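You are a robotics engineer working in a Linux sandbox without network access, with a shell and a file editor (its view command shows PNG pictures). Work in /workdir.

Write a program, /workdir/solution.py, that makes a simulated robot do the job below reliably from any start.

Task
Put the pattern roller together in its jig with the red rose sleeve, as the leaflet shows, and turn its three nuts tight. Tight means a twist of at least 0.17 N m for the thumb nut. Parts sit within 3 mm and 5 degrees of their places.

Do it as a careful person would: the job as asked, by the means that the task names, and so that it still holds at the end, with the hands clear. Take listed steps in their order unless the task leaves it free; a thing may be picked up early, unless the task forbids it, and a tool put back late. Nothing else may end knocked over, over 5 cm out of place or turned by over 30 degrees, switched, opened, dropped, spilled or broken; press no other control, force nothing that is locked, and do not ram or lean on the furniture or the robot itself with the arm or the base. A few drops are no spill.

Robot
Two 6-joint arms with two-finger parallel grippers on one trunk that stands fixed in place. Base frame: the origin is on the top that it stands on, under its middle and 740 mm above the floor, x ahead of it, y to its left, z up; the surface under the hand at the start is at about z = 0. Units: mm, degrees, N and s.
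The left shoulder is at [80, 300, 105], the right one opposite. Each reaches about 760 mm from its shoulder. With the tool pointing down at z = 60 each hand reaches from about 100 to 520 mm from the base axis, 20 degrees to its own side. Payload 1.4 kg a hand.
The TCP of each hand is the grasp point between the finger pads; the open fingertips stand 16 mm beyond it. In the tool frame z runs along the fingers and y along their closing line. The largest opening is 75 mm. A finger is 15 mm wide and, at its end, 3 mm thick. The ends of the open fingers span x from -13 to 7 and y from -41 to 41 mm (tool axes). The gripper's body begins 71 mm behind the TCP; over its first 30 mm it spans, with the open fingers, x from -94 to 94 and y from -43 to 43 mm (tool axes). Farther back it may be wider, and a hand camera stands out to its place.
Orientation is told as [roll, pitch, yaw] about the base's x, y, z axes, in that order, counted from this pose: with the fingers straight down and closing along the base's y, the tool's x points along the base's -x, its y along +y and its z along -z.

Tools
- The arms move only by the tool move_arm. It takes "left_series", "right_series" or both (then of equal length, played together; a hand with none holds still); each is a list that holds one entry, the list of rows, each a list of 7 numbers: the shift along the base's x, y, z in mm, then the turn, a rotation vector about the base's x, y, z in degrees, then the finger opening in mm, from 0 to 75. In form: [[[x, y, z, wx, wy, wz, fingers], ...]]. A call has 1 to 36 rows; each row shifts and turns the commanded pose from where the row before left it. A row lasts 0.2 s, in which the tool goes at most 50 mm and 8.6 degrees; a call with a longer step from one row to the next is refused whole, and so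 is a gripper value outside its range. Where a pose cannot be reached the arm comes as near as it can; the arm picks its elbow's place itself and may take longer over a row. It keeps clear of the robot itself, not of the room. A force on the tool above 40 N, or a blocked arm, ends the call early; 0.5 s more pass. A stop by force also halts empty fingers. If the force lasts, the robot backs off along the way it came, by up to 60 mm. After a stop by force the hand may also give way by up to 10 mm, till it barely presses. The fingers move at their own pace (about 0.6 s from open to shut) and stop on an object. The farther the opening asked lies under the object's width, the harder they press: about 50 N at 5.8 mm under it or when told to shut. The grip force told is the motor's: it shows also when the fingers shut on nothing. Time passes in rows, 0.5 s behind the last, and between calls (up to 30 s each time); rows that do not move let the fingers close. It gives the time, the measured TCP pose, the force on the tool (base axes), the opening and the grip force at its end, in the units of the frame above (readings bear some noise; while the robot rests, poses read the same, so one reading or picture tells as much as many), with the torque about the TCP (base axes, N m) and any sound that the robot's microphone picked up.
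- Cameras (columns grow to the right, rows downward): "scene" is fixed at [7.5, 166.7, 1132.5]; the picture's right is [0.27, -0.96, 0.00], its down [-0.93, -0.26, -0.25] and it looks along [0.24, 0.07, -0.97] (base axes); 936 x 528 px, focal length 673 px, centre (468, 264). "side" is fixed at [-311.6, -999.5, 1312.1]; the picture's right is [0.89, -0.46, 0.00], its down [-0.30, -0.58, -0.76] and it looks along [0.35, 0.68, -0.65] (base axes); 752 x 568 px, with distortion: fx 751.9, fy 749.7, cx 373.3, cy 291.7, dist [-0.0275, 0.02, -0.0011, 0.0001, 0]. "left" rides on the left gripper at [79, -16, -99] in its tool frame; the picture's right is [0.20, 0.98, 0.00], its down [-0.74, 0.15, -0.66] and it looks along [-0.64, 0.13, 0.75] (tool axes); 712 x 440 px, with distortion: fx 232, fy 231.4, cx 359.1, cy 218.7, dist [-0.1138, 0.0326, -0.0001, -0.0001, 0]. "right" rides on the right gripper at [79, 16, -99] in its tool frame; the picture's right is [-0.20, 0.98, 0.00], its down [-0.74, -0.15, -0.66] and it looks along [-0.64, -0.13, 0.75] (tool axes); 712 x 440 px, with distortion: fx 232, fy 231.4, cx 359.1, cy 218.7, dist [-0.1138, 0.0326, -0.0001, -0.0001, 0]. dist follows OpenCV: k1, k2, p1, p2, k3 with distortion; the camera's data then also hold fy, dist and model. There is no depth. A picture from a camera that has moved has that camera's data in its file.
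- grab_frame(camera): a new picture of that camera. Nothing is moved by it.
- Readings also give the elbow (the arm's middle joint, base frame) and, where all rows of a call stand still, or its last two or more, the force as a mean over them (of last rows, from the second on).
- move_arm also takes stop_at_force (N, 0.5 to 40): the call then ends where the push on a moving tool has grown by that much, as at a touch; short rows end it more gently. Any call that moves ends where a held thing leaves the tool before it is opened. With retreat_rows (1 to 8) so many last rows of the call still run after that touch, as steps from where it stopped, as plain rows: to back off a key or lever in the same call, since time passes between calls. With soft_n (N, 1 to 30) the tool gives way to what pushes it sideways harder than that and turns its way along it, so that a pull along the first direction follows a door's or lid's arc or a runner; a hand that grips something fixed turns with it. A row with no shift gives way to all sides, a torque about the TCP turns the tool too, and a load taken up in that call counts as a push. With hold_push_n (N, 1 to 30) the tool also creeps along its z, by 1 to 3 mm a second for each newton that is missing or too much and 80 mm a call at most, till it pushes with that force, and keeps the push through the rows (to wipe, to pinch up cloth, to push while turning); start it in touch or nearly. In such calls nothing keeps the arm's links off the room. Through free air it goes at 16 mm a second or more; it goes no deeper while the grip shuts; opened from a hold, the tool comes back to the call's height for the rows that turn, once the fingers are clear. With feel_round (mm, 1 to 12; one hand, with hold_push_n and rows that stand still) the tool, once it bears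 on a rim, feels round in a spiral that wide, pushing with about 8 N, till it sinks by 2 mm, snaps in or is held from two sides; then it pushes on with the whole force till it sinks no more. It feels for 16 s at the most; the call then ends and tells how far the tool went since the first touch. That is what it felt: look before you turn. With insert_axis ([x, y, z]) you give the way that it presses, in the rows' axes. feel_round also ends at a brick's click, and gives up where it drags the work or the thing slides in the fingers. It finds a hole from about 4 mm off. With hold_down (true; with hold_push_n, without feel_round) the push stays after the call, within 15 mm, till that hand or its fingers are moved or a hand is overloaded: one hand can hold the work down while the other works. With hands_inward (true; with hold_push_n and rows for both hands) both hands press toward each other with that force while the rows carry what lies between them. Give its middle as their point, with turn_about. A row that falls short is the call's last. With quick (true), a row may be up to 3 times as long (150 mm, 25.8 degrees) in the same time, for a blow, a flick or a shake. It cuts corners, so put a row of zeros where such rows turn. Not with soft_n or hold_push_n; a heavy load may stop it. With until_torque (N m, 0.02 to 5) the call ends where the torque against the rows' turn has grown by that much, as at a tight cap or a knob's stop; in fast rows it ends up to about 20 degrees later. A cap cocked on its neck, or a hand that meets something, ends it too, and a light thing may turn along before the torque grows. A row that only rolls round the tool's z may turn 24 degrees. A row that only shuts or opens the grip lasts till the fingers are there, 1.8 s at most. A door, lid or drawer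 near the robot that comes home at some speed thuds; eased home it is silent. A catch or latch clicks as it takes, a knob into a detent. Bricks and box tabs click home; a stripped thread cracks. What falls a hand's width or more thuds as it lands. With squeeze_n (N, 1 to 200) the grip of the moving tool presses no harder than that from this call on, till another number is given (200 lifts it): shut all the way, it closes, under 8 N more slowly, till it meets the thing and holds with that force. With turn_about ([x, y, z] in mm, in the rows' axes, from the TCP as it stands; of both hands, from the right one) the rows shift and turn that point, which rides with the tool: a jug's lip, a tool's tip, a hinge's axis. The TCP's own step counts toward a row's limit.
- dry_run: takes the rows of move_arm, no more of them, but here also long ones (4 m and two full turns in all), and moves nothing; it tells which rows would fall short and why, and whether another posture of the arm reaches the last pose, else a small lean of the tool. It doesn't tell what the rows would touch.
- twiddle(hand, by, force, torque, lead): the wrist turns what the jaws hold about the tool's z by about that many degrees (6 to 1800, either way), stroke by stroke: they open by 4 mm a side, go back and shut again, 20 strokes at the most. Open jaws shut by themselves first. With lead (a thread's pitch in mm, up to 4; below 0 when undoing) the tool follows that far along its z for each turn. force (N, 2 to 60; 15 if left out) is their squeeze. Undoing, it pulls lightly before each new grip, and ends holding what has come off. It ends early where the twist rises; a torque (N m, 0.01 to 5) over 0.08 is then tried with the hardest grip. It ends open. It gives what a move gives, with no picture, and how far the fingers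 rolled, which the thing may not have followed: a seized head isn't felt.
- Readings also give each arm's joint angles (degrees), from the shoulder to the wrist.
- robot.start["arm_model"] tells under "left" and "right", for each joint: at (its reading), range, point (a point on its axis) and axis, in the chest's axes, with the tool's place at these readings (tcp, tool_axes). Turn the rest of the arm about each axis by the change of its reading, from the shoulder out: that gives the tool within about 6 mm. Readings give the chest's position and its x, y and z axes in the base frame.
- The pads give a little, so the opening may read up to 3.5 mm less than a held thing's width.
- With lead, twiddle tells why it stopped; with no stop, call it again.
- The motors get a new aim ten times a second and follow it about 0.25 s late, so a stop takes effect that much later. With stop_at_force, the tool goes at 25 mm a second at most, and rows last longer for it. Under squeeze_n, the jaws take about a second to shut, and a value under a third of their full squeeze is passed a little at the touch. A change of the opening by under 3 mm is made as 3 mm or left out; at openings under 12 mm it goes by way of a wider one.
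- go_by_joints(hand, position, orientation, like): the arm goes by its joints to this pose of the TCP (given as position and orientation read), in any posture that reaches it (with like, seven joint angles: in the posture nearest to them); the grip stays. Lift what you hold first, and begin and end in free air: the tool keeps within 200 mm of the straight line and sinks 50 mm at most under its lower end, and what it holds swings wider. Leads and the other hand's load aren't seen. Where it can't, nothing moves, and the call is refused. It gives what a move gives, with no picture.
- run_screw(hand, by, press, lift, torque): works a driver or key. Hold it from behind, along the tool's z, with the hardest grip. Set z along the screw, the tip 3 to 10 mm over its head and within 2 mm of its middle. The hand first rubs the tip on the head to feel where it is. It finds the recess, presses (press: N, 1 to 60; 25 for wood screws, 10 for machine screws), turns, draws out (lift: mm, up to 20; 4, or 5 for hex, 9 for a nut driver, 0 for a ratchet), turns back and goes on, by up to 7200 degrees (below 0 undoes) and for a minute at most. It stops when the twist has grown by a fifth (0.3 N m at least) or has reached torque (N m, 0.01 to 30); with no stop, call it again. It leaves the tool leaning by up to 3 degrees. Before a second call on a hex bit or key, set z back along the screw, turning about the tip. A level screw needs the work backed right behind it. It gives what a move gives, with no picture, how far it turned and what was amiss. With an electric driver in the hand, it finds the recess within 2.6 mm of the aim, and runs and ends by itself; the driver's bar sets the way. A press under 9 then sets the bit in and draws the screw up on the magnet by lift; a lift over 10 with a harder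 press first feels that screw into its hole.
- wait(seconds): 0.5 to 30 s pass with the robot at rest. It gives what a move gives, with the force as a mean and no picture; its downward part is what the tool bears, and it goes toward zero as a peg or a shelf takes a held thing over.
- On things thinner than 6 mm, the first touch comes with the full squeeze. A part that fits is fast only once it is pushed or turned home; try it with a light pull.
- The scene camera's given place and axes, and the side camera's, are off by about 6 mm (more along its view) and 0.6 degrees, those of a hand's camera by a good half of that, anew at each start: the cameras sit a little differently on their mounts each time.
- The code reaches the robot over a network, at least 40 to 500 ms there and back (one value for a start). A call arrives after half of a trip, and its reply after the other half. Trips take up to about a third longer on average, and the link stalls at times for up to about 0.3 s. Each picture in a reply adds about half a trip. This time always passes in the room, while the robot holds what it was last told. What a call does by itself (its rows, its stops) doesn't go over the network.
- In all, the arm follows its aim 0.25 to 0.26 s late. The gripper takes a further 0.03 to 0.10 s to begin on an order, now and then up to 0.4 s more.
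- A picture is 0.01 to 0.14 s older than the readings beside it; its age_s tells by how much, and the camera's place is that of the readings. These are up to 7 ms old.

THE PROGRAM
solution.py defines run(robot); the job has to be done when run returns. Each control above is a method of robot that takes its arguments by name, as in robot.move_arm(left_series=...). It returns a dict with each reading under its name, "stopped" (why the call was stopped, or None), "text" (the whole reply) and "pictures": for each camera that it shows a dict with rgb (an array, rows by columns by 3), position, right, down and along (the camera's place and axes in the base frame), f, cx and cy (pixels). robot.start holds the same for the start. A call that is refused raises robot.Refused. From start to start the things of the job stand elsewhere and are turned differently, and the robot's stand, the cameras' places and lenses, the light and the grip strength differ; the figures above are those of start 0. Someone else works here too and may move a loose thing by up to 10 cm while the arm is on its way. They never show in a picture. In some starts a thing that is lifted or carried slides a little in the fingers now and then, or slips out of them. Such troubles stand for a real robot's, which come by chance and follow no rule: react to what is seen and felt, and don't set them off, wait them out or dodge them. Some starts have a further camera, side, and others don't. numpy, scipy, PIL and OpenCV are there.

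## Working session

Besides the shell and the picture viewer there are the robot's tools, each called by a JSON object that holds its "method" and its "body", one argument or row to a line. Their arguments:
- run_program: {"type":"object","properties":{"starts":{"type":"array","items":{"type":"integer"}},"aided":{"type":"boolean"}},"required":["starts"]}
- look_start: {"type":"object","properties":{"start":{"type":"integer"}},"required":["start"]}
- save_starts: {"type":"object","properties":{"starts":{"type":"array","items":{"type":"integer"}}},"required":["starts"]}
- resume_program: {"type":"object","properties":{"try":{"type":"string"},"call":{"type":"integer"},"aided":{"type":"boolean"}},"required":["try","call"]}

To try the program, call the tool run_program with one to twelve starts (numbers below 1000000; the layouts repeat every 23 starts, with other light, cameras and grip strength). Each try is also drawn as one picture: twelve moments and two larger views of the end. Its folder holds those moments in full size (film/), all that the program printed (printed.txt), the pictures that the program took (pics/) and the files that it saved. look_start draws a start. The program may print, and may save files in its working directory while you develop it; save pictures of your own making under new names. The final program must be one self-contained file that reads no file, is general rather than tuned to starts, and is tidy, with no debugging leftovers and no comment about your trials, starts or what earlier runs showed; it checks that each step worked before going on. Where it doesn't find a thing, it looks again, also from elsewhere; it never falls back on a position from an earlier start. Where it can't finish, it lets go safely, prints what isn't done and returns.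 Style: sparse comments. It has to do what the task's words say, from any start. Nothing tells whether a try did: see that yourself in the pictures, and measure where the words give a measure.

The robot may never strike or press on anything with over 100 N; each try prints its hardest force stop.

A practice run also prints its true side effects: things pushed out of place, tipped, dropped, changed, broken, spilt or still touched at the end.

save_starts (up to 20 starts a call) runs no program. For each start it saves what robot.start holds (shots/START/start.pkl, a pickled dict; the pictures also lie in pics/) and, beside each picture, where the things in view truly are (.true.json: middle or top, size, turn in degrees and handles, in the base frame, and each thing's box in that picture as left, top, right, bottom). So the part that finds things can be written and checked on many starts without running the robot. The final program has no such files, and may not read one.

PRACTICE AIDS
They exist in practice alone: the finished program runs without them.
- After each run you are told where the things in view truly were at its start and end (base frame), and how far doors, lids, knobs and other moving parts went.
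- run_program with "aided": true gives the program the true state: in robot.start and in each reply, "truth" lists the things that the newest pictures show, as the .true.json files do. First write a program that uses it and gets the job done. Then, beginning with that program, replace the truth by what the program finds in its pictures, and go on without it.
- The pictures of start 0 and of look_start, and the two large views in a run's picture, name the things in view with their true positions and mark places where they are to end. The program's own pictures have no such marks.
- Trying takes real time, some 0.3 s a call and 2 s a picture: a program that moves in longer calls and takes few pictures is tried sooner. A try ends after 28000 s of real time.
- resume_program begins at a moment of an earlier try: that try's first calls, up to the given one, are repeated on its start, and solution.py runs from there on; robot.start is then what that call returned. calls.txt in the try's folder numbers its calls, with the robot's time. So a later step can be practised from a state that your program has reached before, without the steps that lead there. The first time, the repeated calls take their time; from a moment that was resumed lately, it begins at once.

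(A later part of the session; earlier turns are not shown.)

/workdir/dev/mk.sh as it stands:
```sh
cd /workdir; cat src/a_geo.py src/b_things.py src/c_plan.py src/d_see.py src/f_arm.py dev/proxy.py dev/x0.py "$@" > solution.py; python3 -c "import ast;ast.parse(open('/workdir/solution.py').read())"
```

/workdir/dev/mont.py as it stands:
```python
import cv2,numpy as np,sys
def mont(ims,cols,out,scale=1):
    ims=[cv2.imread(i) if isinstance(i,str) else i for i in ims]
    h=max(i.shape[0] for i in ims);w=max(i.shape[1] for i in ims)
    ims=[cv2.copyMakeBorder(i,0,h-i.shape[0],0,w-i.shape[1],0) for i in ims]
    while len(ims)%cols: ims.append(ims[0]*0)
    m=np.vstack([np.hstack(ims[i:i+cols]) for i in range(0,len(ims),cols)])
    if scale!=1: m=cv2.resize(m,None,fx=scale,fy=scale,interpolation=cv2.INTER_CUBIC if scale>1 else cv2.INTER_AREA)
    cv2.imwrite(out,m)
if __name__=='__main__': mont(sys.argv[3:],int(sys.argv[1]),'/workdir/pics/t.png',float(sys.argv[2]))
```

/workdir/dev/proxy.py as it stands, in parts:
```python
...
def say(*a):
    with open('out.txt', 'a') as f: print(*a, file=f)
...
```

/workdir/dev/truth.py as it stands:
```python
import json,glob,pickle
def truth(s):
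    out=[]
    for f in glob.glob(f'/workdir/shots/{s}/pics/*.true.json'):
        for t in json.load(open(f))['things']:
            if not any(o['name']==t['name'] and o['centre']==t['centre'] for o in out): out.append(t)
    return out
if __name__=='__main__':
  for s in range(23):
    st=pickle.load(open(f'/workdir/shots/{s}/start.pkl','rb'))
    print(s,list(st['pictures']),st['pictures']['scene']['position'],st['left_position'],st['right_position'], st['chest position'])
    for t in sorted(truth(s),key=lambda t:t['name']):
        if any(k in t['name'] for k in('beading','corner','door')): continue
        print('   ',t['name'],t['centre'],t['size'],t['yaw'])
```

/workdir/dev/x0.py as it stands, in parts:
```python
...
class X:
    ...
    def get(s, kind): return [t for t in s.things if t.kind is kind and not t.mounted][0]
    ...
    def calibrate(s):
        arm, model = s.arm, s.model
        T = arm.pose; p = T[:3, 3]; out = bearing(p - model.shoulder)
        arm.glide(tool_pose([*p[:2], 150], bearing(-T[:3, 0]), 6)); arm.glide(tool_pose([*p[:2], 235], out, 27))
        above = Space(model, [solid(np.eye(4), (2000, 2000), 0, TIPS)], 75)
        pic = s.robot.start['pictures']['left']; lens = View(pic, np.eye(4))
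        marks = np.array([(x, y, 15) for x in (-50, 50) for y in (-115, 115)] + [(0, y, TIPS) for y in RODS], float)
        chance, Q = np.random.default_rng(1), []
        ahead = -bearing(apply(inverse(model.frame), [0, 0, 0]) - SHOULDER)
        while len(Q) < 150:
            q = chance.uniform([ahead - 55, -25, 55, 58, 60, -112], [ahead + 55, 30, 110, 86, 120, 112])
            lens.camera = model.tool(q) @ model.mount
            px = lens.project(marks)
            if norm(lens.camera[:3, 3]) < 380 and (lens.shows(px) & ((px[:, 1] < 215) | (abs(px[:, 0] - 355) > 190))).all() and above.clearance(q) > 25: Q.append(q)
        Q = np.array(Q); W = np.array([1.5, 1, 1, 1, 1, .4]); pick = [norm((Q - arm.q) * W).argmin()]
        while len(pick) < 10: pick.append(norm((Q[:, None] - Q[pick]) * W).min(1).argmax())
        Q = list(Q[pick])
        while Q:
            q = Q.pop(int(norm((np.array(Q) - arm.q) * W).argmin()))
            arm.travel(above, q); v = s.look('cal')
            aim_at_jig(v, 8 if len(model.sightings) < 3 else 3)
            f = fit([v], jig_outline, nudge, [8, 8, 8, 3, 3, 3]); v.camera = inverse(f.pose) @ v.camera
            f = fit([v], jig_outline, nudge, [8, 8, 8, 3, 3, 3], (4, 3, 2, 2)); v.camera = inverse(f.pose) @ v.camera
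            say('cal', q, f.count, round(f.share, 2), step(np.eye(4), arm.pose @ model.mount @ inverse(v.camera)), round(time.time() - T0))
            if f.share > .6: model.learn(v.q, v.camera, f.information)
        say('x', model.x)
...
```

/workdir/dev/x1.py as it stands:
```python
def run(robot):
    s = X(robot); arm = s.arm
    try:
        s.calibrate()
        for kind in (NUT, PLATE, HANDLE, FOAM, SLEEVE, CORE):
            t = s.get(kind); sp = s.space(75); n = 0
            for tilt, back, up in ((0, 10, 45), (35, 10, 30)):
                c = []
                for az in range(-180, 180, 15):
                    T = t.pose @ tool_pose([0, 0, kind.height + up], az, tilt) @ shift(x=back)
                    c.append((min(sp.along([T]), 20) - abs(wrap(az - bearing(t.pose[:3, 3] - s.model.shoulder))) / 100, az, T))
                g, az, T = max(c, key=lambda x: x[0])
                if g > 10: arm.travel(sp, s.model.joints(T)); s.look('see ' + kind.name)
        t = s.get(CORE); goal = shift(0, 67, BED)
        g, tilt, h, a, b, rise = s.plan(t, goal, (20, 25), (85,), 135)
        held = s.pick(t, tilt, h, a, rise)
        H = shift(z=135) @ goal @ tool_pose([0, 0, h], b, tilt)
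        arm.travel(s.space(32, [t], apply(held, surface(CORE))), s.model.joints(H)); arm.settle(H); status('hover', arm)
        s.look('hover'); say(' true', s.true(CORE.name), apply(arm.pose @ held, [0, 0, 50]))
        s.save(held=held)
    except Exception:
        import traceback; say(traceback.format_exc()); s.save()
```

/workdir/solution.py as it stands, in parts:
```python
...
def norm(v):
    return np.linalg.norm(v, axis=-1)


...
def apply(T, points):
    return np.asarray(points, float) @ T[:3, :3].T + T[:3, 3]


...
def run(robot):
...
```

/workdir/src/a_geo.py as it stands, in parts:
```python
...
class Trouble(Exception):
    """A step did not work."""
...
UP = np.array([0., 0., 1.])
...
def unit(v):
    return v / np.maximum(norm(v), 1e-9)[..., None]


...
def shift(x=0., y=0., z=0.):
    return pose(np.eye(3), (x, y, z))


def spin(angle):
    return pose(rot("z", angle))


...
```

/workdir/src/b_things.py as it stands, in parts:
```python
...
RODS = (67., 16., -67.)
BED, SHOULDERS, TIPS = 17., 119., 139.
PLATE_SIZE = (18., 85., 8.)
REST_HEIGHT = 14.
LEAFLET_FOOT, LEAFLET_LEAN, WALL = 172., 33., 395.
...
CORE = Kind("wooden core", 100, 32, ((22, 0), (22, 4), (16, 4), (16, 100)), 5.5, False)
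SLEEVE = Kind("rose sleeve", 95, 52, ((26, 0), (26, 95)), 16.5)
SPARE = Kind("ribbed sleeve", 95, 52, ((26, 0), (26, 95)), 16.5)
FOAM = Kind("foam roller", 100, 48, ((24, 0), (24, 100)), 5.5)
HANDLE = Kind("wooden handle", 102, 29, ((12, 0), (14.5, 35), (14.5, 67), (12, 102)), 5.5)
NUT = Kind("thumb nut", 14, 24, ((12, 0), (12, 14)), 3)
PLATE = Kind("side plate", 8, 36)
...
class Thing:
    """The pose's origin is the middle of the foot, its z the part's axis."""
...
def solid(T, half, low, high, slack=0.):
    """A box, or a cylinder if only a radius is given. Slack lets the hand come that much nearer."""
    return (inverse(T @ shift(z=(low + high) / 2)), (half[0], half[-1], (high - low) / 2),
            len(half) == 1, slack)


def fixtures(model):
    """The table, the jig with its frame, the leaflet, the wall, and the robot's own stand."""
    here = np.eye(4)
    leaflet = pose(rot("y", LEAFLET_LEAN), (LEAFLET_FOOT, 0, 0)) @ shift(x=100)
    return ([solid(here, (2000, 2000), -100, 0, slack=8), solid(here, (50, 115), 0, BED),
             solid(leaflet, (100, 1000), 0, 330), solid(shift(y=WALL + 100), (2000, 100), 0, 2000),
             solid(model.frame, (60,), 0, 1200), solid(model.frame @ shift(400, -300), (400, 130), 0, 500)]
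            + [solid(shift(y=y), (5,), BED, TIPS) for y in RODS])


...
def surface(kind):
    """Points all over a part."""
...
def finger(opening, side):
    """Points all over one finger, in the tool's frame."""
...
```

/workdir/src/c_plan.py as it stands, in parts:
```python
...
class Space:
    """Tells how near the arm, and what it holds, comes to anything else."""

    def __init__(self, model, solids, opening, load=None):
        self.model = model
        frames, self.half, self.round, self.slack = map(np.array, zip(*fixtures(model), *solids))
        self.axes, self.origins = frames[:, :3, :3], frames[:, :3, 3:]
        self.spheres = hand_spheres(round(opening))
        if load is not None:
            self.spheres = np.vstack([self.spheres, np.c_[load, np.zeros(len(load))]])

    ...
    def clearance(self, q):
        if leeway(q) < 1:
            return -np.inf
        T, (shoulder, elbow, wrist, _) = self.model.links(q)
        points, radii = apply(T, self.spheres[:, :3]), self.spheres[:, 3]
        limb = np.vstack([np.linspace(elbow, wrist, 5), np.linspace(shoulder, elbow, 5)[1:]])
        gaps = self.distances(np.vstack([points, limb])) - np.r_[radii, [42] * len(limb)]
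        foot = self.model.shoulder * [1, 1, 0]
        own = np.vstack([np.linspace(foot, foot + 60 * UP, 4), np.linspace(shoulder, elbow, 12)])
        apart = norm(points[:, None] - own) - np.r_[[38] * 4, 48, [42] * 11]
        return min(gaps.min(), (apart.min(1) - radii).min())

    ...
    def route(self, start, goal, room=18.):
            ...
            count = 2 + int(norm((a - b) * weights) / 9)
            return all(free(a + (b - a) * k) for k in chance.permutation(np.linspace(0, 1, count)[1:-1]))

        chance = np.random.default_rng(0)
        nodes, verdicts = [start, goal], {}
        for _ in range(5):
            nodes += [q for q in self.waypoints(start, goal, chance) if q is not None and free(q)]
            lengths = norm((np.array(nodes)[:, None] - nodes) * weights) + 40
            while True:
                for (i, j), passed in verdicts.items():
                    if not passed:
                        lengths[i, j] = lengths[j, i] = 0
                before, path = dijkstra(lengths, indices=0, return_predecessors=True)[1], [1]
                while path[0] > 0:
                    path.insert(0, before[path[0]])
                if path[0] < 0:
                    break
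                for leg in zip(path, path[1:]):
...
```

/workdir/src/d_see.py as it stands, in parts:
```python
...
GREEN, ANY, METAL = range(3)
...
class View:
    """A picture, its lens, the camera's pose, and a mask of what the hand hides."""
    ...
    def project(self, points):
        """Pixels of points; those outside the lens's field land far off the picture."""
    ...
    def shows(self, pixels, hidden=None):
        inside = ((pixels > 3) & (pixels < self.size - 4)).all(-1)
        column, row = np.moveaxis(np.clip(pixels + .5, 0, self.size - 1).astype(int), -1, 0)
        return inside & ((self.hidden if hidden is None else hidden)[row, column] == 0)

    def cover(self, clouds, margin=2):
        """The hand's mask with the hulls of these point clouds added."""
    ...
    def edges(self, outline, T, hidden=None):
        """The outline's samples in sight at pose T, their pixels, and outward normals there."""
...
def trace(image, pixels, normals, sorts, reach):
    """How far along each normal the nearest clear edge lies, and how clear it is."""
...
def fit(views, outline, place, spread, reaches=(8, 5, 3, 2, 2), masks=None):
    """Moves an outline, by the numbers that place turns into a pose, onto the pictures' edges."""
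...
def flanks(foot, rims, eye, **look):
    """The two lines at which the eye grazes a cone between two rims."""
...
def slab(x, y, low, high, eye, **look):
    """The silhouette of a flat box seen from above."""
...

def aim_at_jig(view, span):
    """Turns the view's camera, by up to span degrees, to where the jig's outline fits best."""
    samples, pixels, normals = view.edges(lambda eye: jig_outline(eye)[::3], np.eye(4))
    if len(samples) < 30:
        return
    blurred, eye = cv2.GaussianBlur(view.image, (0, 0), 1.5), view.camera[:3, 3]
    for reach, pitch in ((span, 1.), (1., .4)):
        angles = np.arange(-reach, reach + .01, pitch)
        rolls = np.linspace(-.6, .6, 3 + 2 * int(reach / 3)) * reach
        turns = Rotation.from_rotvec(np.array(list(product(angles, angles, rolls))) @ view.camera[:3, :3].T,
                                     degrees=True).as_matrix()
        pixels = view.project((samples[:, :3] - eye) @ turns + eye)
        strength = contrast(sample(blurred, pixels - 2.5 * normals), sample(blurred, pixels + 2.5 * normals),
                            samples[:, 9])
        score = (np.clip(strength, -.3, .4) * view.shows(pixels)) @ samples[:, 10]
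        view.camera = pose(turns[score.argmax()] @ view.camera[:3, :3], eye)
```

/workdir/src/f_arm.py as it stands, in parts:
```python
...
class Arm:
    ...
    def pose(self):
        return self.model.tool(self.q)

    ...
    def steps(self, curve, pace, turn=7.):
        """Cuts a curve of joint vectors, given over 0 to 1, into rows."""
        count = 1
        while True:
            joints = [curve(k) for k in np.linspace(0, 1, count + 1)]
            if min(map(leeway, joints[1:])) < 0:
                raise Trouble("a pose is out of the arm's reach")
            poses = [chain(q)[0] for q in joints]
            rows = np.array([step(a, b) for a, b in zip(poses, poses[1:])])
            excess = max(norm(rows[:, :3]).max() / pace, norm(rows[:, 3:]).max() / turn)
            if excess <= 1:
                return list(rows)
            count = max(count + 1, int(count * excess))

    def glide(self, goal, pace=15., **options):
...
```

```bash
cd /workdir; ls -la runs/009_start4 runs/009_start4/pics; cat > dev/fake.py <<'EOF'
"""Kinematic stand-in for the robot (no pictures worth anything), to catch bugs and endless loops offline."""
import pickle, sys, json, numpy as np, faulthandler
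sys.path.insert(0, '/workdir/dev')
from truth import truth
from scipy.spatial.transform import Rotation as R
class Fake:
    class Refused(Exception): pass
    def __init__(s, n):
        s.start = pickle.load(open(f'/workdir/shots/{n}/start.pkl', 'rb')); s.start['truth'] = s.truth = truth(n); s.start['text'] = ''; s.start.setdefault('stopped', None)
        s.p = np.array(s.start['left_position']); s.R = R.from_euler('xyz', s.start['left_orientation'], degrees=True); s.w = 75; s.t = 0
        pic = s.start['pictures']['left']; s.m = {k: s.R.inv().apply(pic[k] - (s.p if k == 'position' else 0)) for k in ('position', 'right', 'down', 'along')}
    def move_arm(s, left_series, **kw):
        assert 1 <= len(left_series[0]) <= 36
        for r in left_series[0]:
            assert np.linalg.norm(r[:3]) <= 50 and np.linalg.norm(r[3:6]) <= 8.6
            s.p = s.p + r[:3]; s.R = R.from_rotvec(r[3:6], degrees=True) * s.R; s.w = max(r[6], 30); s.t += .2
        return dict(s.start, left_position=s.p, left_orientation=s.R.as_euler('xyz', degrees=True), left_grip_width=s.w, time=s.t, pictures={})
    def grab_frame(s, camera):
        pic = dict(s.start['pictures'][camera])
        if camera == 'left': pic.update({k: s.R.apply(v) + (s.p if k == 'position' else 0) for k, v in s.m.items()})
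        return dict(pictures={camera: pic}, truth=s.truth)
if __name__ == '__main__':
    faulthandler.dump_traceback_later(int(sys.argv[2]), exit=True)
    g = {'__name__': 'solution'}; import types; m = types.ModuleType('solution'); sys.modules['solution'] = m
    exec(compile(open('/workdir/solution.py').read(), 'solution.py', 'exec'), m.__dict__); m.run(Fake(int(sys.argv[1])))
EOF
mkdir -p /tmp/f; cd /tmp/f; rm -f out.txt; timeout 60 python3 /workdir/dev/fake.py 4 15; cat out.txt
```

```text
runs/009_start4:
total 52
drwxr-xr-x  4 agent agent  4096 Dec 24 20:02 .
drwxr-xr-x 13 agent agent  4096 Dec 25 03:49 ..
drwxr-xr-x  2 agent agent  4096 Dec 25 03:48 .link
drwxr-xr-x  2 agent agent  4096 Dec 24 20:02 pics
-rw-r--r--  1 agent agent     0 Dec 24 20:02 printed.txt
-rw-r--r--  1 agent agent 35661 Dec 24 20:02 solution.py

runs/009_start4/pics:
total 2328
drwxr-xr-x 2 agent agent   4096 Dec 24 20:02 .
drwxr-xr-x 4 agent agent   4096 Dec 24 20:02 ..
-rw-r--r-- 1 agent agent    274 Jan  1  1970 000_left.json
-rw-r--r-- 1 agent agent 505367 Jan  1  1970 000_left.png
-rw-r--r-- 1 agent agent    277 Jan  1  1970 000_right.json
-rw-r--r-- 1 agent agent 404228 Jan  1  1970 000_right.png
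-rw-r--r-- 1 agent agent    195 Jan  1  1970 000_scene.json
-rw-r--r-- 1 agent agent 738686 Jan  1  1970 000_scene.png
-rw-r--r-- 1 agent agent    271 Jan  1  1970 000_side.json
-rw-r--r-- 1 agent agent 701897 Jan  1  1970 000_side.pngTimeout (0:00:15)!
Thread 0x00007fdacd0f6780 (most recent call first):
  File "solution.py", line 429 in shows
  File "solution.py", line 738 in calibrate
  File "solution.py", line 774 in run
  File "/workdir/dev/fake.py", line 25 in <module>
cat: out.txt: No such file or directory
```

```bash
cd /workdir; python3 - <<'EOF'
p='src/c_plan.py'; s=open(p).read()
s=s.replace("""    def __init__(self, model, solids, opening, load=None):
        self.model = model
""","""    def __init__(self, model, solids, opening, load=None, floor=-8.):
        self.model, self.floor = model, floor
""")
s=s.replace("return min(gaps.min(), (apart.min(1) - radii).min())","return min(gaps.min(), (apart.min(1) - radii).min(), (points[:, 2] - radii).min() - self.floor)")
s=s.replace("""            while True:
                for (i, j), passed""","""            for _ in range(400):
                for (i, j), passed""")
open(p,'w').write(s)
p='src/b_things.py'; s=open(p).read()
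s=s.replace("return ([solid(here, (2000, 2000), -100, 0, slack=8), solid(here, (50, 115), 0, BED),","return ([solid(here, (50, 115), 0, BED),").replace('"""The table, the jig','"""The jig')
open(p,'w').write(s)
p='src/f_arm.py'; s=open(p).read()
s=s.replace("""        while True:
            joints""","""        for _ in range(20):
            joints""").replace("""            count = max(count + 1, int(count * excess))
""","""            count = min(max(count + 1, int(count * excess)), 400)
        raise Trouble("the arm would have to jump")
""")
open(p,'w').write(s)
p='dev/x0.py'; s=open(p).read()
s=s.replace("Space(model, [solid(np.eye(4), (2000, 2000), 0, TIPS)], 75)","Space(model, [], 75, floor=TIPS)").replace("while len(Q) < 150:","for _ in range(2500):")
s=s.replace("while len(pick) < 10: pick","say('views', len(Q))\n        for _ in range(9): pick")
open(p,'w').write(s)
p='dev/proxy.py'; s=open(p).read()
s+='''
import signal, threading, faulthandler
class Overtime(BaseException): pass
def watchdog(seconds):
    def ring(*a): raise Overtime()
    try:
        signal.signal(signal.SIGALRM, ring); signal.alarm(seconds)
    except Exception as e: say('no alarm', e)
    t = threading.Timer(seconds + 40, lambda: os._exit(3)); t.daemon = True; t.start()
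'''
open(p,'w').write(s)
p='dev/x1.py'; s=open(p).read()
s=s.replace("    s = X(robot)","    watchdog(420); s = X(robot)").replace("except Exception","except BaseException")
open(p,'w').write(s)
EOF
sh dev/mk.sh dev/x1.py; cd /tmp/f; rm -f out.txt; time timeout 100 python3 /workdir/dev/fake.py 4 90; cut -c1-200 out.txt
```

```text
views 10
cal [-12.6  -3.3  87.1  83.4  72.6 -16.3] 183 0.28 [ 6.  14.5  7.8  3.3 -0.4 -2.9] 0
cal [-27.3  -4.9  94.2  79.2  74.8 -22.4] 116 0.18 [-27.3  10.9  -9.2  -0.2   5.8   8. ] 1
cal [-26.  -20.3  95.3  77.7  81.   42.6] 47 0.08 [ 16.5 -27.3  -2.9  -2.    0.2 -12.4] 1
cal [-26.2  -7.1  81.6  80.3 101.3 103.7] 105 0.16 [-43.5 -31.1   8.7  -0.7   5.9  10.8] 1
cal [ -6.9 -21.5 105.9  74.8 108.9 -15.1] 114 0.18 [ 21.4 -11.   11.2   5.3  -3.1  -9.8] 1
cal [  1.   -9.9  96.2  82.4 105.2 -45.6] 99 0.15 [16.2 23.2  3.7  0.5 -4.1  8.8] 1
cal [  8.7 -14.3  88.5  85.6 114.4  -1.8] 115 0.17 [ 34.4 -32.6   5.7  -2.1  -6.8  -6.6] 1
cal [-23.8  12.8  73.6  84.  111.6 -43.5] 106 0.16 [-0.6 54.7 -9.6  9.7  1.6  1.7] 1
cal [-62.5  -8.9  92.1  82.4  70.9 -51.9] 126 0.21 [ 37.4 -33.2  42.2   0.7  -7.3  -2.5] 2
cal [-57.2 -20.5  99.4  77.2  65.9 -56. ] 107 0.16 [15.4 19.8  7.4 -1.4 -3.3  5.3] 2
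x [0. 0. 0. 0. 0. 0. 0. 0. 0. 0. 0. 0. 0. 0. 0. 0. 0. 0. 0. 0. 0. 0.]
plan 20 85 (np.float64(6.980350444891853), 20) (7.0, 0)
plan 25 85 (np.float64(6.919649555108148), 30) (7.0, 0)
 true [(array([-84., -27.,  50.]), -121.0, 0)] [-84. -27.   0.]
down # 50 t 65.00000000000038 real 3 p [-84. -27.  85.] F [0.1, 0.5, 0.3] M [0.01, 0.04, -0.01] w 48.0 0.0  ['']
shut # 52 t 65.40000000000039 real 3 p [-84. -27.  85.] F [0.1, 0.5, 0.3] M [0.01, 0.04, -0.01] w 30 0.0  ['']
 true [(array([-84., -27.,  50.]), -121.0, 0)]
up # 54 t 66.4000000000004 real 3 p [-84. -27. 130.] F [0.1, 0.5, 0.3] M [0.01, 0.04, -0.01] w 30 0.0  ['']
 true [(array([-84., -27.,  50.]), -121.0, 0)] [-84. -27.  95.]
hover # 56 t 69.20000000000044 real 3 p [  0.  67. 237.] F [0.1, 0.5, 0.3] M [0.01, 0.04, -0.01] w 30 0.0  ['']
 true [(array([-84., -27.,  50.]), -121.0, 0)] [ -0.  67. 202.]
real	0m3.027s
user	0m3.074s
sys	0m0.159s
```

```bash
cd /workdir; sed -i 's/range(2500)/range(15000)/; s/\[ahead - 55, -25, 55, 58, 60, -112\]/[ahead - 55, -25, 60, 66, 60, -112]/' dev/x0.py; sh dev/mk.sh dev/x1.py; cd /tmp/f; for s in 4 6 7; do rm -f out.txt; timeout 100 python3 /workdir/dev/fake.py $s 90; cut -c1-60 out.txt | head -11 | tr '\n' ' ' | sed 's/\] [0-9]* 0\.[^c]*/]/g'; tail -1 out.txt; done
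```

```text
views 141 cal [ 6.6 -2.7 86.7 78.5 88.7 18.1]cal [ -8.   -0.   85.2  82.1 114.5 111.8]cal [-22.7 -23.  108.7  84.4  83.7 111.5]cal [-35.3  16.4  61.5  85.1  93.3 102.1]cal [-42.8  15.9  67.9  79.9  85.8 -70.7]cal [-21.1  19.8  63.3  79.5 119.1 -73.7]cal [-23.  -20.4  96.8  69.6 100.9 -46.3]cal [-56.  -19.4 107.4  75.4  67.9 -44.5]cal [-67.6  -0.9  99.6  72.   64.4  98.9]cal [ 22.8  -7.8  99.8  84.5 119.3 -79.3] true [(array([-84., -27.,  50.]), -121.0, 0)] [ -0.  67. 202.]
views 124 cal [  5.5  -0.8  83.6  84.3  90.2 -10.8]cal [-9.6  3.9 77.  84.4 61.6 47.5]cal [-22.9 -21.2 103.2  81.5  67.7 103.1]cal [-24.5 -12.8 101.8  74.7  66.  -59.9]cal [22.3  1.4 81.2 71.7 61.1 41.2]cal [ 24.2 -19.6  95.9  74.5 105.2 108.4]cal [ 54.5 -23.4 103.8  82.7 111.2   5.5]cal [ 57.3   6.6  74.9  83.2 118.3  70.1]cal [  37.     3.6   85.2   85.    97.  -107.3]cal [  69.5  -22.6  105.4   74.7  114.  -108.4] true [(array([-76.,  29.,  50.]), -76.0, 0)] [ -0.  67. 202.]
views 131 cal [ 5.7  0.3 86.5 81.3 90.9 27. ]cal [-23.4 -17.3 103.3  66.9  62.2  14.4]cal [-36.  -16.5  96.3  68.1 108.6 -70.8]cal [-30.7  17.8  61.9  77.3  98.1 -91.4]cal [-56.3  18.1  62.5  84.5  70.4 -93.4]cal [-76.8 -15.5 101.6  76.6  64.1 -75.5]cal [-82.3 -23.2 107.6  79.   69.1  80.4]cal [-49.5  16.4  61.5  85.1  93.3 102.1]cal [-24.1 -24.5 107.8  77.7 108.4 109.5]cal [  13.9  -22.6  105.4   74.7  114.  -108.4] true [(array([-161.,  121.,   50.]), 91.0, 0)] [ -0.  67. 202.]
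```

{"method": "run_program", "body": {
  "starts": [4],
  "aided": true
}}

```text
start 4: the program ran to its end; ended at 117 s after 69 calls; force stops 0; side effects: roller core is still touched; picture: runs/011_start4/film.png
truly, at the start (base frame, mm): wooden core middle [241.0, 373.0, 50.0], turned -121.0 degrees; rose sleeve middle [317.0, 568.0, 48.0], turned -143.0 degrees; foam roller middle [148.0, 583.0, 50.0], turned -41.0 degrees; wooden handle middle [195.0, 300.0, 51.0], turned 109.0 degrees; side plate middle [411.0, 218.0, 18.0], turned -86.0 degrees; thumb nut middle [296.0, 267.0, 7.0], turned -102.0 degrees; thumb nut middle [203.0, 227.0, 7.0], turned 18.0 degrees; thumb nut middle [449.0, 410.0, 7.0], turned 106.0 degrees; plate rest middle [411.0, 218.0, 7.0], turned -86.0 degrees; roller frame middle [325.0, 400.0, 74.0], turned -90.0 degrees; door leaflet middle [614.0, -290.0, 133.0], turned -90.0 degrees; corner rose middle [385.0, 100.0, 10.0], turned -87.0 degrees; corner rose middle [450.0, 100.0, 10.0], turned -92.0 degrees; roller leaflet middle [607.0, 413.0, 133.0], turned -90.0 degrees; short beading strip middle [275.0, 95.0, 8.0], turned -91.0 degrees; long beading strip middle [345.0, -68.0, 8.0], turned 0.0 degrees
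truly, at the end (base frame, mm): wooden core middle [328.0, 466.0, 202.0], turned -141.0 degrees; rose sleeve middle [317.0, 568.0, 48.0], turned -143.0 degrees; foam roller middle [148.0, 583.0, 50.0], turned -41.0 degrees; wooden handle middle [195.0, 300.0, 51.0], turned 109.0 degrees; side plate middle [411.0, 218.0, 18.0], turned -86.0 degrees; thumb nut middle [296.0, 267.0, 7.0], turned -102.0 degrees; thumb nut middle [203.0, 227.0, 7.0], turned 18.0 degrees; thumb nut middle [449.0, 410.0, 7.0], turned 106.0 degrees; door leaflet middle [614.0, -290.0, 133.0], turned -90.0 degrees; roller frame middle [325.0, 400.0, 74.0], turned -90.0 degrees; long beading strip middle [345.0, -68.0, 8.0], turned 0.0 degrees; ribbed sleeve middle [395.0, 670.0, 48.0], turned 0.0 degrees; knob holder middle [435.0, -575.0, 13.0], turned -90.0 degrees; long beading strip middle [345.0, -20.0, 8.0], turned 2.0 degrees; cork block middle [285.0, -575.0, 20.0], turned 2.0 degrees; roller leaflet middle [607.0, 413.0, 133.0], turned -90.0 degrees
```

```bash
cd /workdir; cut -c1-220 $(ls -d runs/* | tail -1)/out.txt
```

```text
views 141
cal [ 6.6 -2.7 86.7 78.5 88.7 18.1] 596 0.9 [  4.4 -10.2   8.3  -0.7  -2.   -0.1] 8
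cal [ -8.   -0.   85.2  82.1 114.5 111.8] 612 0.94 [ 6.9  8.   0.4  0.8 -0.5  0.2] 14
cal [-22.7 -23.  108.7  84.4  83.7 111.5] 558 0.93 [ 2.7  1.  -1.2  0.1 -0.3  0.1] 17
cal [-35.3  16.4  61.5  85.1  93.3 102.1] 604 0.95 [-2.   2.1 -2.1  0.6  0.3 -0. ] 20
cal [-67.6  -0.9  99.6  72.   64.4  98.9] 612 0.93 [ 0.8  0.9  0.6  0.2 -0.  -0.1] 24
cal [-56.  -19.4 107.4  75.4  67.9 -44.5] 499 0.78 [ 0.1 -1.7 -0.3  0.2 -0.3 -0.1] 29
cal [-42.8  15.9  67.9  79.9  85.8 -70.7] 597 0.91 [ 0.4  1.1  0.6  0.2  0.2 -0.2] 31
cal [-21.1  19.8  63.3  79.5 119.1 -73.7] 536 0.9 [ 0.7 -0.3 -0.1 -0.1  0.7 -0.2] 34
cal [-23.  -20.4  96.8  69.6 100.9 -46.3] 575 0.87 [-0.7 -0.1 -0.6  0.1 -0.   0. ] 36
cal [ 22.8  -7.8  99.8  84.5 119.3 -79.3] 554 0.88 [ 0.3 -0.1 -0.4 -0.1 -0.1 -0.1] 39
x [-0.2  0.7  0.   2.8  0.  -0.5  2.7 -2.1  6.1 -0.4  0.2 -0.  11.8  0.6 -6.1 -0.2 -1.2  0.   0.3 -0.2 -0.1 -0.8]
plan 20 85 (np.float64(6.968466151443258), 20) (7.0, 0)
plan 25 85 (np.float64(6.831533848556742), 40) (7.0, 0)
 true [(array([-84., -27.,  50.]), -121.0, 0)] [-84. -27.   0.]
down # 58 t 104.9 real 91 p [-83.9 -27.6  85.7] F [1.1, 0.3, 0.3] M [-0.03, -0.04, 0.01] w 48.0 0.0  
shut # 60 t 106.5 real 93 p [-84.  -27.3  86. ] F [-0.8, -1.0, -0.7] M [0.02, -0.02, -0.01] w 29.6 56.7  
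 true [(array([-83., -28.,  50.]), -121.0, 1)]
up # 62 t 108.7 real 97 p [-85.  -28.8 128.3] F [-0.4, 0.6, -2.4] M [0.0, 0.02, 0.0] w 29.6 57.2  
 true [(array([-84., -30.,  93.]), -121.0, 1)] [-85.  -28.4  93. ]
hover # 68 t 116.7 real 108 p [  1.1  67.7 237.6] F [2.0, 2.9, 1.9] M [-0.05, 0.03, -0.02] w 29.6 57.1  
 true [(array([  3.,  66., 202.]), -141.0, 1)] [  1.5  67.6 201.4]
```

```bash
cd /workdir; cat > dev/L.py <<'EOF'
import sys, pickle, glob, types
sys.path.insert(0,'/workdir/dev')
for _f in sorted(glob.glob('/workdir/src/[a-f]_*.py')): exec(compile(open(_f).read(), _f, 'exec'))
from mont import mont
np.set_printoptions(precision=2, suppress=True, linewidth=200)
KINDS = {k.name: k for k in (CORE, SLEEVE, SPARE, FOAM, HANDLE, NUT, PLATE)}
def load(run):
    d=glob.glob(f'/workdir/runs/{run}*')[0]
    return pickle.load(open(d+'/log.pkl','rb')), pickle.load(open(d+'/state.pkl','rb'))
def view(o):
    v=View(o['pictures']['left'], o['camera']); T=o['tool']; v.tool=T
    body = np.array(list(product((-94, 8), (-60, 60), (-62, -95))))
    v.hidden=v.cover([apply(T,p) for p in [body]+[finger(round(o['width']),s) for s in (1,-1)]],5); return v
def crop(v, centre, half, size=400, pts=(), gain=1.1):
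    c=np.round(v.project(np.array(centre,float))).astype(int); k=size/(2*half)
    im=cv2.copyMakeBorder(np.clip(v.image[...,::-1]*gain,0,255).astype('uint8'),600,600,600,600,0)
    c=np.clip(c,-300,1000)
    im=cv2.resize(im[c[1]+600-half:c[1]+600+half,c[0]+600-half:c[0]+600+half],(size,size),interpolation=cv2.INTER_CUBIC)
    for u in pts: cv2.circle(im,tuple((((u-c+half+.5)*k-.5)*4).astype(int)),4,(255,0,255),-1,cv2.LINE_AA,2)
    return im
EOF
python3 - <<'EOF'
exec(open('/workdir/dev/L.py').read())
L,st=load('011'); ims=[]
for o in L:
    if o.get('tag','').startswith('see'):
        k=KINDS[o['tag'][4:]]; T=[T for n,T,m in st['things'] if n==k.name][0]
        ims.append(crop(view(o),apply(T,[0,0,k.height*.6]),{NUT:25,PLATE:130}.get(k,60),330))
mont(ims,4,'pics/t.png')
mont([o['pictures']['left']['rgb'][...,::-1] for o in L if o.get('tag','')[:3] in('pre','shu','hel','hov')],2,'pics/u.png')
EOF
```

```text
(no output)
```

View /workdir/pics/t.png

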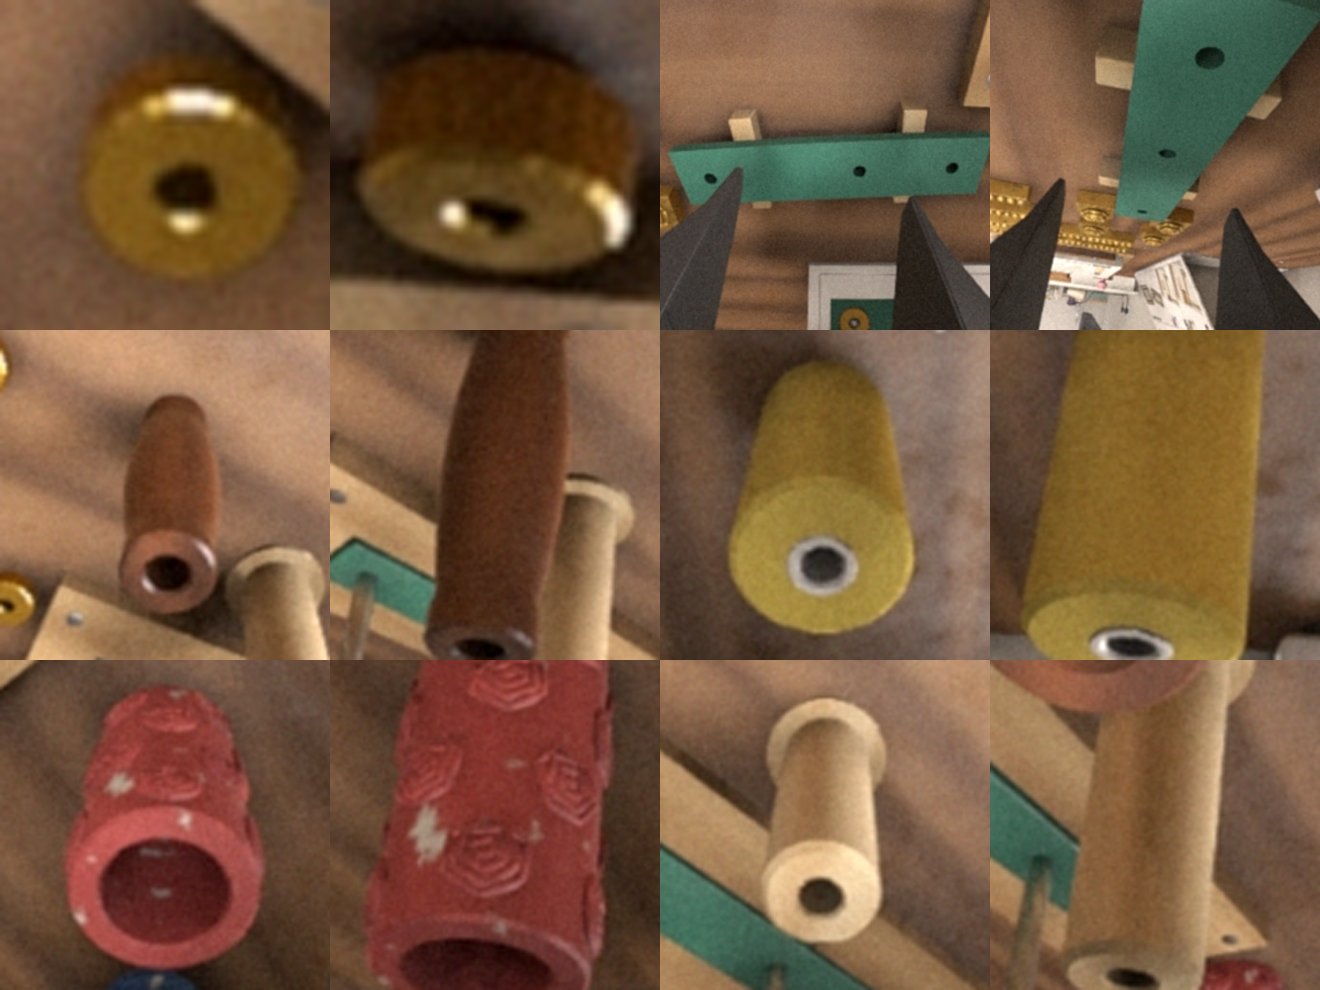

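View /workdir/pics/u.png

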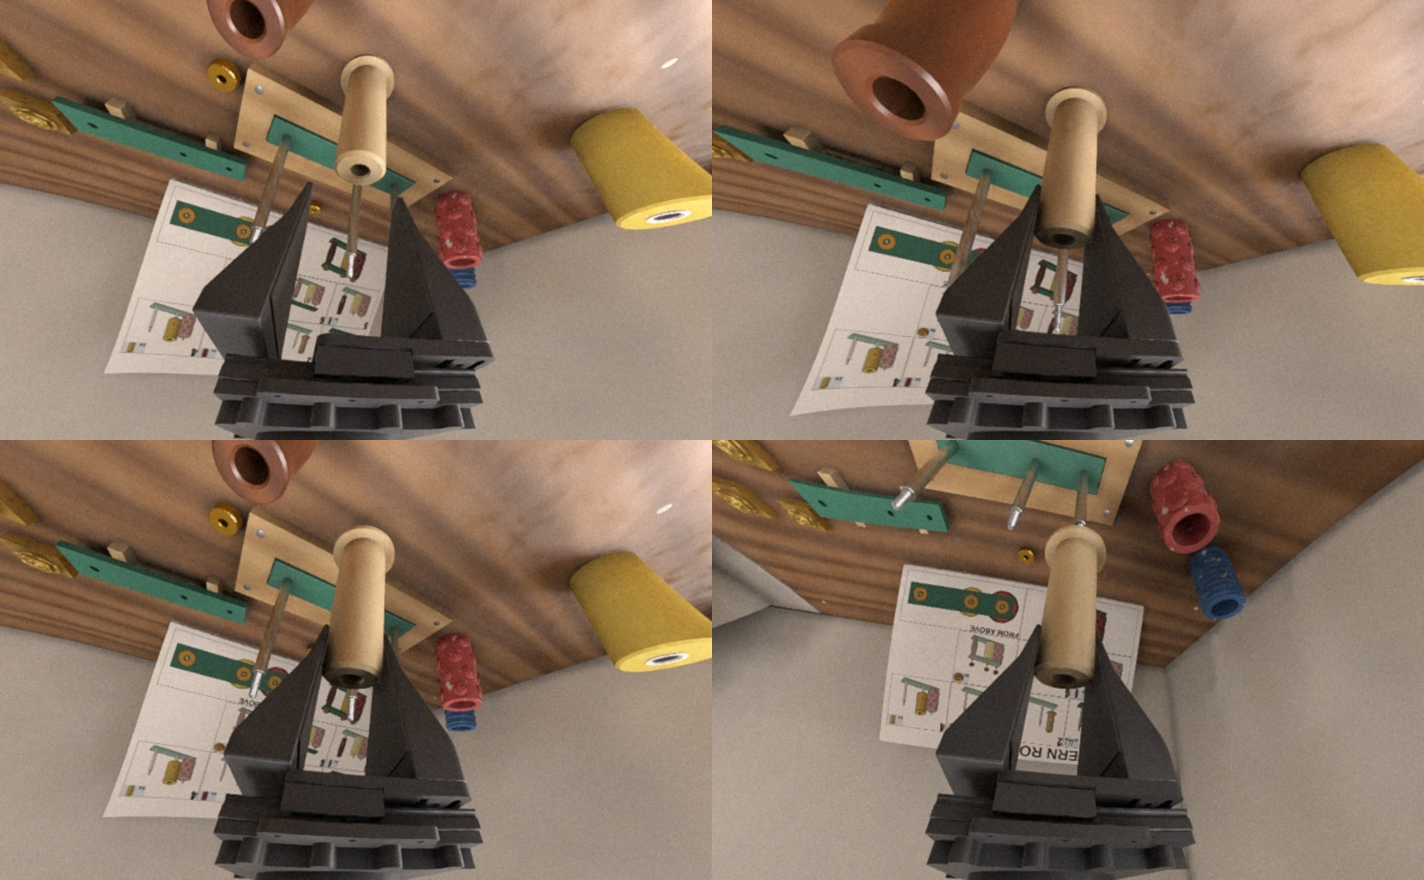

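```bash
cd /workdir; python3 - <<'EOF'
p='src/d_see.py'; s=open(p).read()
s=s.replace("def aim_at_jig(",'''def turned_outline(kind, eye):
    """Flanks, rims and bore of a turned part, as far as the part itself doesn't hide them."""
    foot, rims = np.zeros(3), kind.profile
    around = np.linspace(0, 360, int(12 + kind.width), endpoint=False)
    parts = [line for pair in zip(rims, rims[1:]) if pair[1][1] > pair[0][1] + 2
             for line in flanks(foot, pair, eye, gap=min(4, kind.height / 8))]
    corners = rims[:2] + rims[-1:] if rims[1][1] == rims[2 % len(rims)][1] else rims[:1] + rims[-1:]
    parts += [ring(z * UP, radius, around) for radius, z in corners]
    if not 0 < eye[2] < kind.height:
        parts.append(ring(kind.height * (eye[2] > 0) * UP, kind.bore, around[::2], -1))
    samples = np.vstack(parts)
    sight = samples[:, None, :3] + unit(eye - samples[:, None, :3]) * np.geomspace(2, 110, 12)[:, None]
    radii, heights = np.transpose(rims)
    within = np.interp(sight[..., 2], heights, radii, left=0, right=0) - norm(sight[..., :2]) > .35
    return samples[~within.any(1)]


def plate_outline(eye):
    x, y, z = PLATE_SIZE
    holes = [ring(np.array([0, rod, z]), HOLE, np.arange(0., 360, 30), -1, weight=.7) for rod in RODS]
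    return np.vstack(slab(x, y, 0, z, eye, sort=GREEN) + holes)


def outline_of(kind):
    return plate_outline if kind is PLATE else lambda eye: turned_outline(kind, eye)


def aim_at_jig(''')
open(p,'w').write(s)
p='src/b_things.py'; s=open(p).read()
s=s.replace("REST_HEIGHT = 14.","HOLE, REST_HEIGHT = 3.5, 14.")
open(p,'w').write(s)
EOF
cat > dev/m1.py <<'EOF'
exec(open('/workdir/dev/L.py').read())
L,st=load('011'); ims=[]
V=[view(o) for o in L if 'camera' in o and o['tag'][:3] in ('see','pre')]
things=[Thing(KINDS[n],T) for n,T,m in st['things']]
for k in (NUT,HANDLE,FOAM,SLEEVE,CORE,PLATE):
    t=[t for t in things if t.kind is k][0]
    W=sorted([v for v in V if v.shows(v.project(t.middle))],key=lambda v:norm(v.camera[:3,3]-t.middle))[:4]
    rows=[]
    for v in W:
        m=v.cover([apply(u.pose,surface(u.kind)) for u in things if u is not t and norm(u.middle-v.camera[:3,3])<norm(t.middle-v.camera[:3,3])])
        f=fit([v],outline_of(k),lambda x:t.pose@shift(x[0],x[1])@spin(x[2]),[3,3,2 if k is PLATE else .01],(4,3,3,2),[m])
        E,px,n=v.edges(outline_of(k),f.pose,m)
        off,stg=trace(v.image,px,n,E[:,9],3.5)
        sc=((v.project(apply(f.pose,E[:,:3]+E[:,6:9]))-px)*n).sum(1)
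        rows.append(np.c_[E[:,:9],off/np.maximum(sc,1e-3),stg,sc])
        print(k.name,(f.pose[:3,3]-t.pose[:3,3])[:2],f.count,round(f.share,2),round(norm(v.camera[:3,3]-t.middle)),end=' | ')
        if v is W[0] or v is W[1]: ims.append(crop(v,t.middle,{NUT:25,PLATE:130}.get(k,75),330,px))
    R=np.vstack(rows); R=R[(R[:,10]>.08)&(R[:,11]>.6)]; print()
    r=norm(R[:,:2])
    if k is PLATE:
        h=np.abs(R[:,0])<10; h&=np.abs(R[:,1])<80
        print('  hole',np.median(HOLE-R[h,9]),'x',np.median(R[np.abs(R[:,0])>17.9,9]),'y',np.median(R[np.abs(R[:,1])>84.9,9]))
        for y in RODS:
            g=h&(np.abs(R[:,1]-y)<5); print('   ',y,np.linalg.lstsq(np.c_[R[g,6:8],np.ones(g.sum())],R[g,9],rcond=None)[0])
        continue
    fl=np.abs(R[:,5])>.5; b=(R[:,:2]*R[:,6:8]).sum(1)<0
    print('  flank',[(z,round(float(np.median((r+R[:,9])[g])),1)) for z in range(3,int(k.height),6) for g in [fl&(np.abs(R[:,2]-z)<3)] if g.any()])
    print('  rims',[(float(z),round(float(np.median((r+R[:,9])[g])),1)) for z in np.unique(R[~fl,2]) for g in [~fl&~b&(R[:,2]==z)] if g.any()],'bore',np.median((r-R[:,9])[b]))
mont(ims,4,'pics/t.png')
EOF
timeout 100 python3 dev/m1.py
```

```text
thumb nut [-0.65 -1.6 ] 70 0.77 143 | thumb nut [1.24 1.89] 75 0.82 175 | thumb nut [-0.13  0.68] 70 0.76 244 | thumb nut [0.35 1.09] 61 0.66 257 | 
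  flank [(3, 11.7), (9, 11.8)]
  rims [(0.0, 11.7), (14.0, 11.9)] bore 2.933079582501773
wooden handle [-0.01 -0.39] 28 0.35 121 | wooden handle [-0.96  0.77] 83 0.61 167 | wooden handle [-0.99  1.92] 41 0.76 177 | wooden handle [-0.09  0.99] 79 0.75 190 | 
  flank [(3, 12.5), (9, 11.7), (15, 11.9), (21, 12.6), (27, 13.1), (33, 13.9), (39, 14.4), (45, 14.6), (51, 14.6), (57, 14.7), (63, 14.6), (69, 13.7), (75, 13.5), (81, 13.1), (87, 12.4), (93, 12.5), (99, 12.4)]
  rims [(0.0, 11.7), (102.0, 11.8)] bore 5.707714187220811
foam roller [ 1.12 -0.47] 100 0.58 165 | foam roller [ 0.57 -1.21] 119 0.7 210 | foam roller [-0.3 -0.4] 76 0.59 231 | foam roller [-0.6  -0.07] 104 0.7 296 | 
  flank [(3, 23.7), (9, 23.8), (15, 23.8), (21, 23.8), (27, 23.8), (33, 23.9), (39, 23.9), (45, 24.0), (51, 24.0), (57, 23.9), (63, 23.9), (69, 23.8), (75, 24.0), (81, 23.8), (87, 23.8), (93, 23.9), (99, 23.8)]
  rims [(0.0, 23.1), (100.0, 23.1)] bore 5.447456148397016
rose sleeve [1.46 1.14] 86 0.49 165 | rose sleeve [-0.18 -0.18] 77 0.45 202 | rose sleeve [2.48 1.32] 102 0.6 244 | rose sleeve [0.55 0.19] 93 0.53 272 | 
  flank [(3, 24.6), (9, 24.7), (15, 24.7), (21, 25.3), (27, 26.1), (33, 26.1), (39, 26.2), (45, 25.8), (51, 25.5), (57, 24.8), (63, 25.2), (69, 25.9), (75, 26.0), (81, 26.0), (87, 25.7), (93, 25.8)]
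  rims [(0.0, 24.7), (95.0, 24.9)] bore 16.389582761663558
wooden core [ 1.2  -0.38] 85 0.66 167 | wooden core [0.61 0.26] 123 0.71 177 | wooden core [ 0.6  -0.35] 137 0.8 209 | wooden core [-1.97 -1.91] 80 0.62 237 | 
  flank [(3, 22.0), (9, 15.7), (15, 15.9), (21, 15.8), (27, 15.7), (33, 15.9), (39, 15.7), (45, 15.7), (51, 15.7), (57, 15.7), (63, 15.7), (69, 15.8), (75, 15.7), (81, 15.6), (87, 15.6), (93, 15.6), (99, 15.5)]
  rims [(0.0, 21.2), (4.0, 22.1), (100.0, 15.0)] bore 5.557269145536373
side plate [1.93 1.75] 189 0.99 139 | side plate [2.33 3.16] 146 0.87 165 | side plate [-2.31 -1.78] 116 0.94 168 | side plate [1.91 0.45] 199 1.0 333 | 
  hole 3.459785519872734 x 0.018047280808689416 y 0.04802548227528704
    67.0 [0.04 0.08 0.1 ]
    16.0 [-0.02  0.25  0.14]
    -67.0 [ 0.23 -0.02 -0.03]
```

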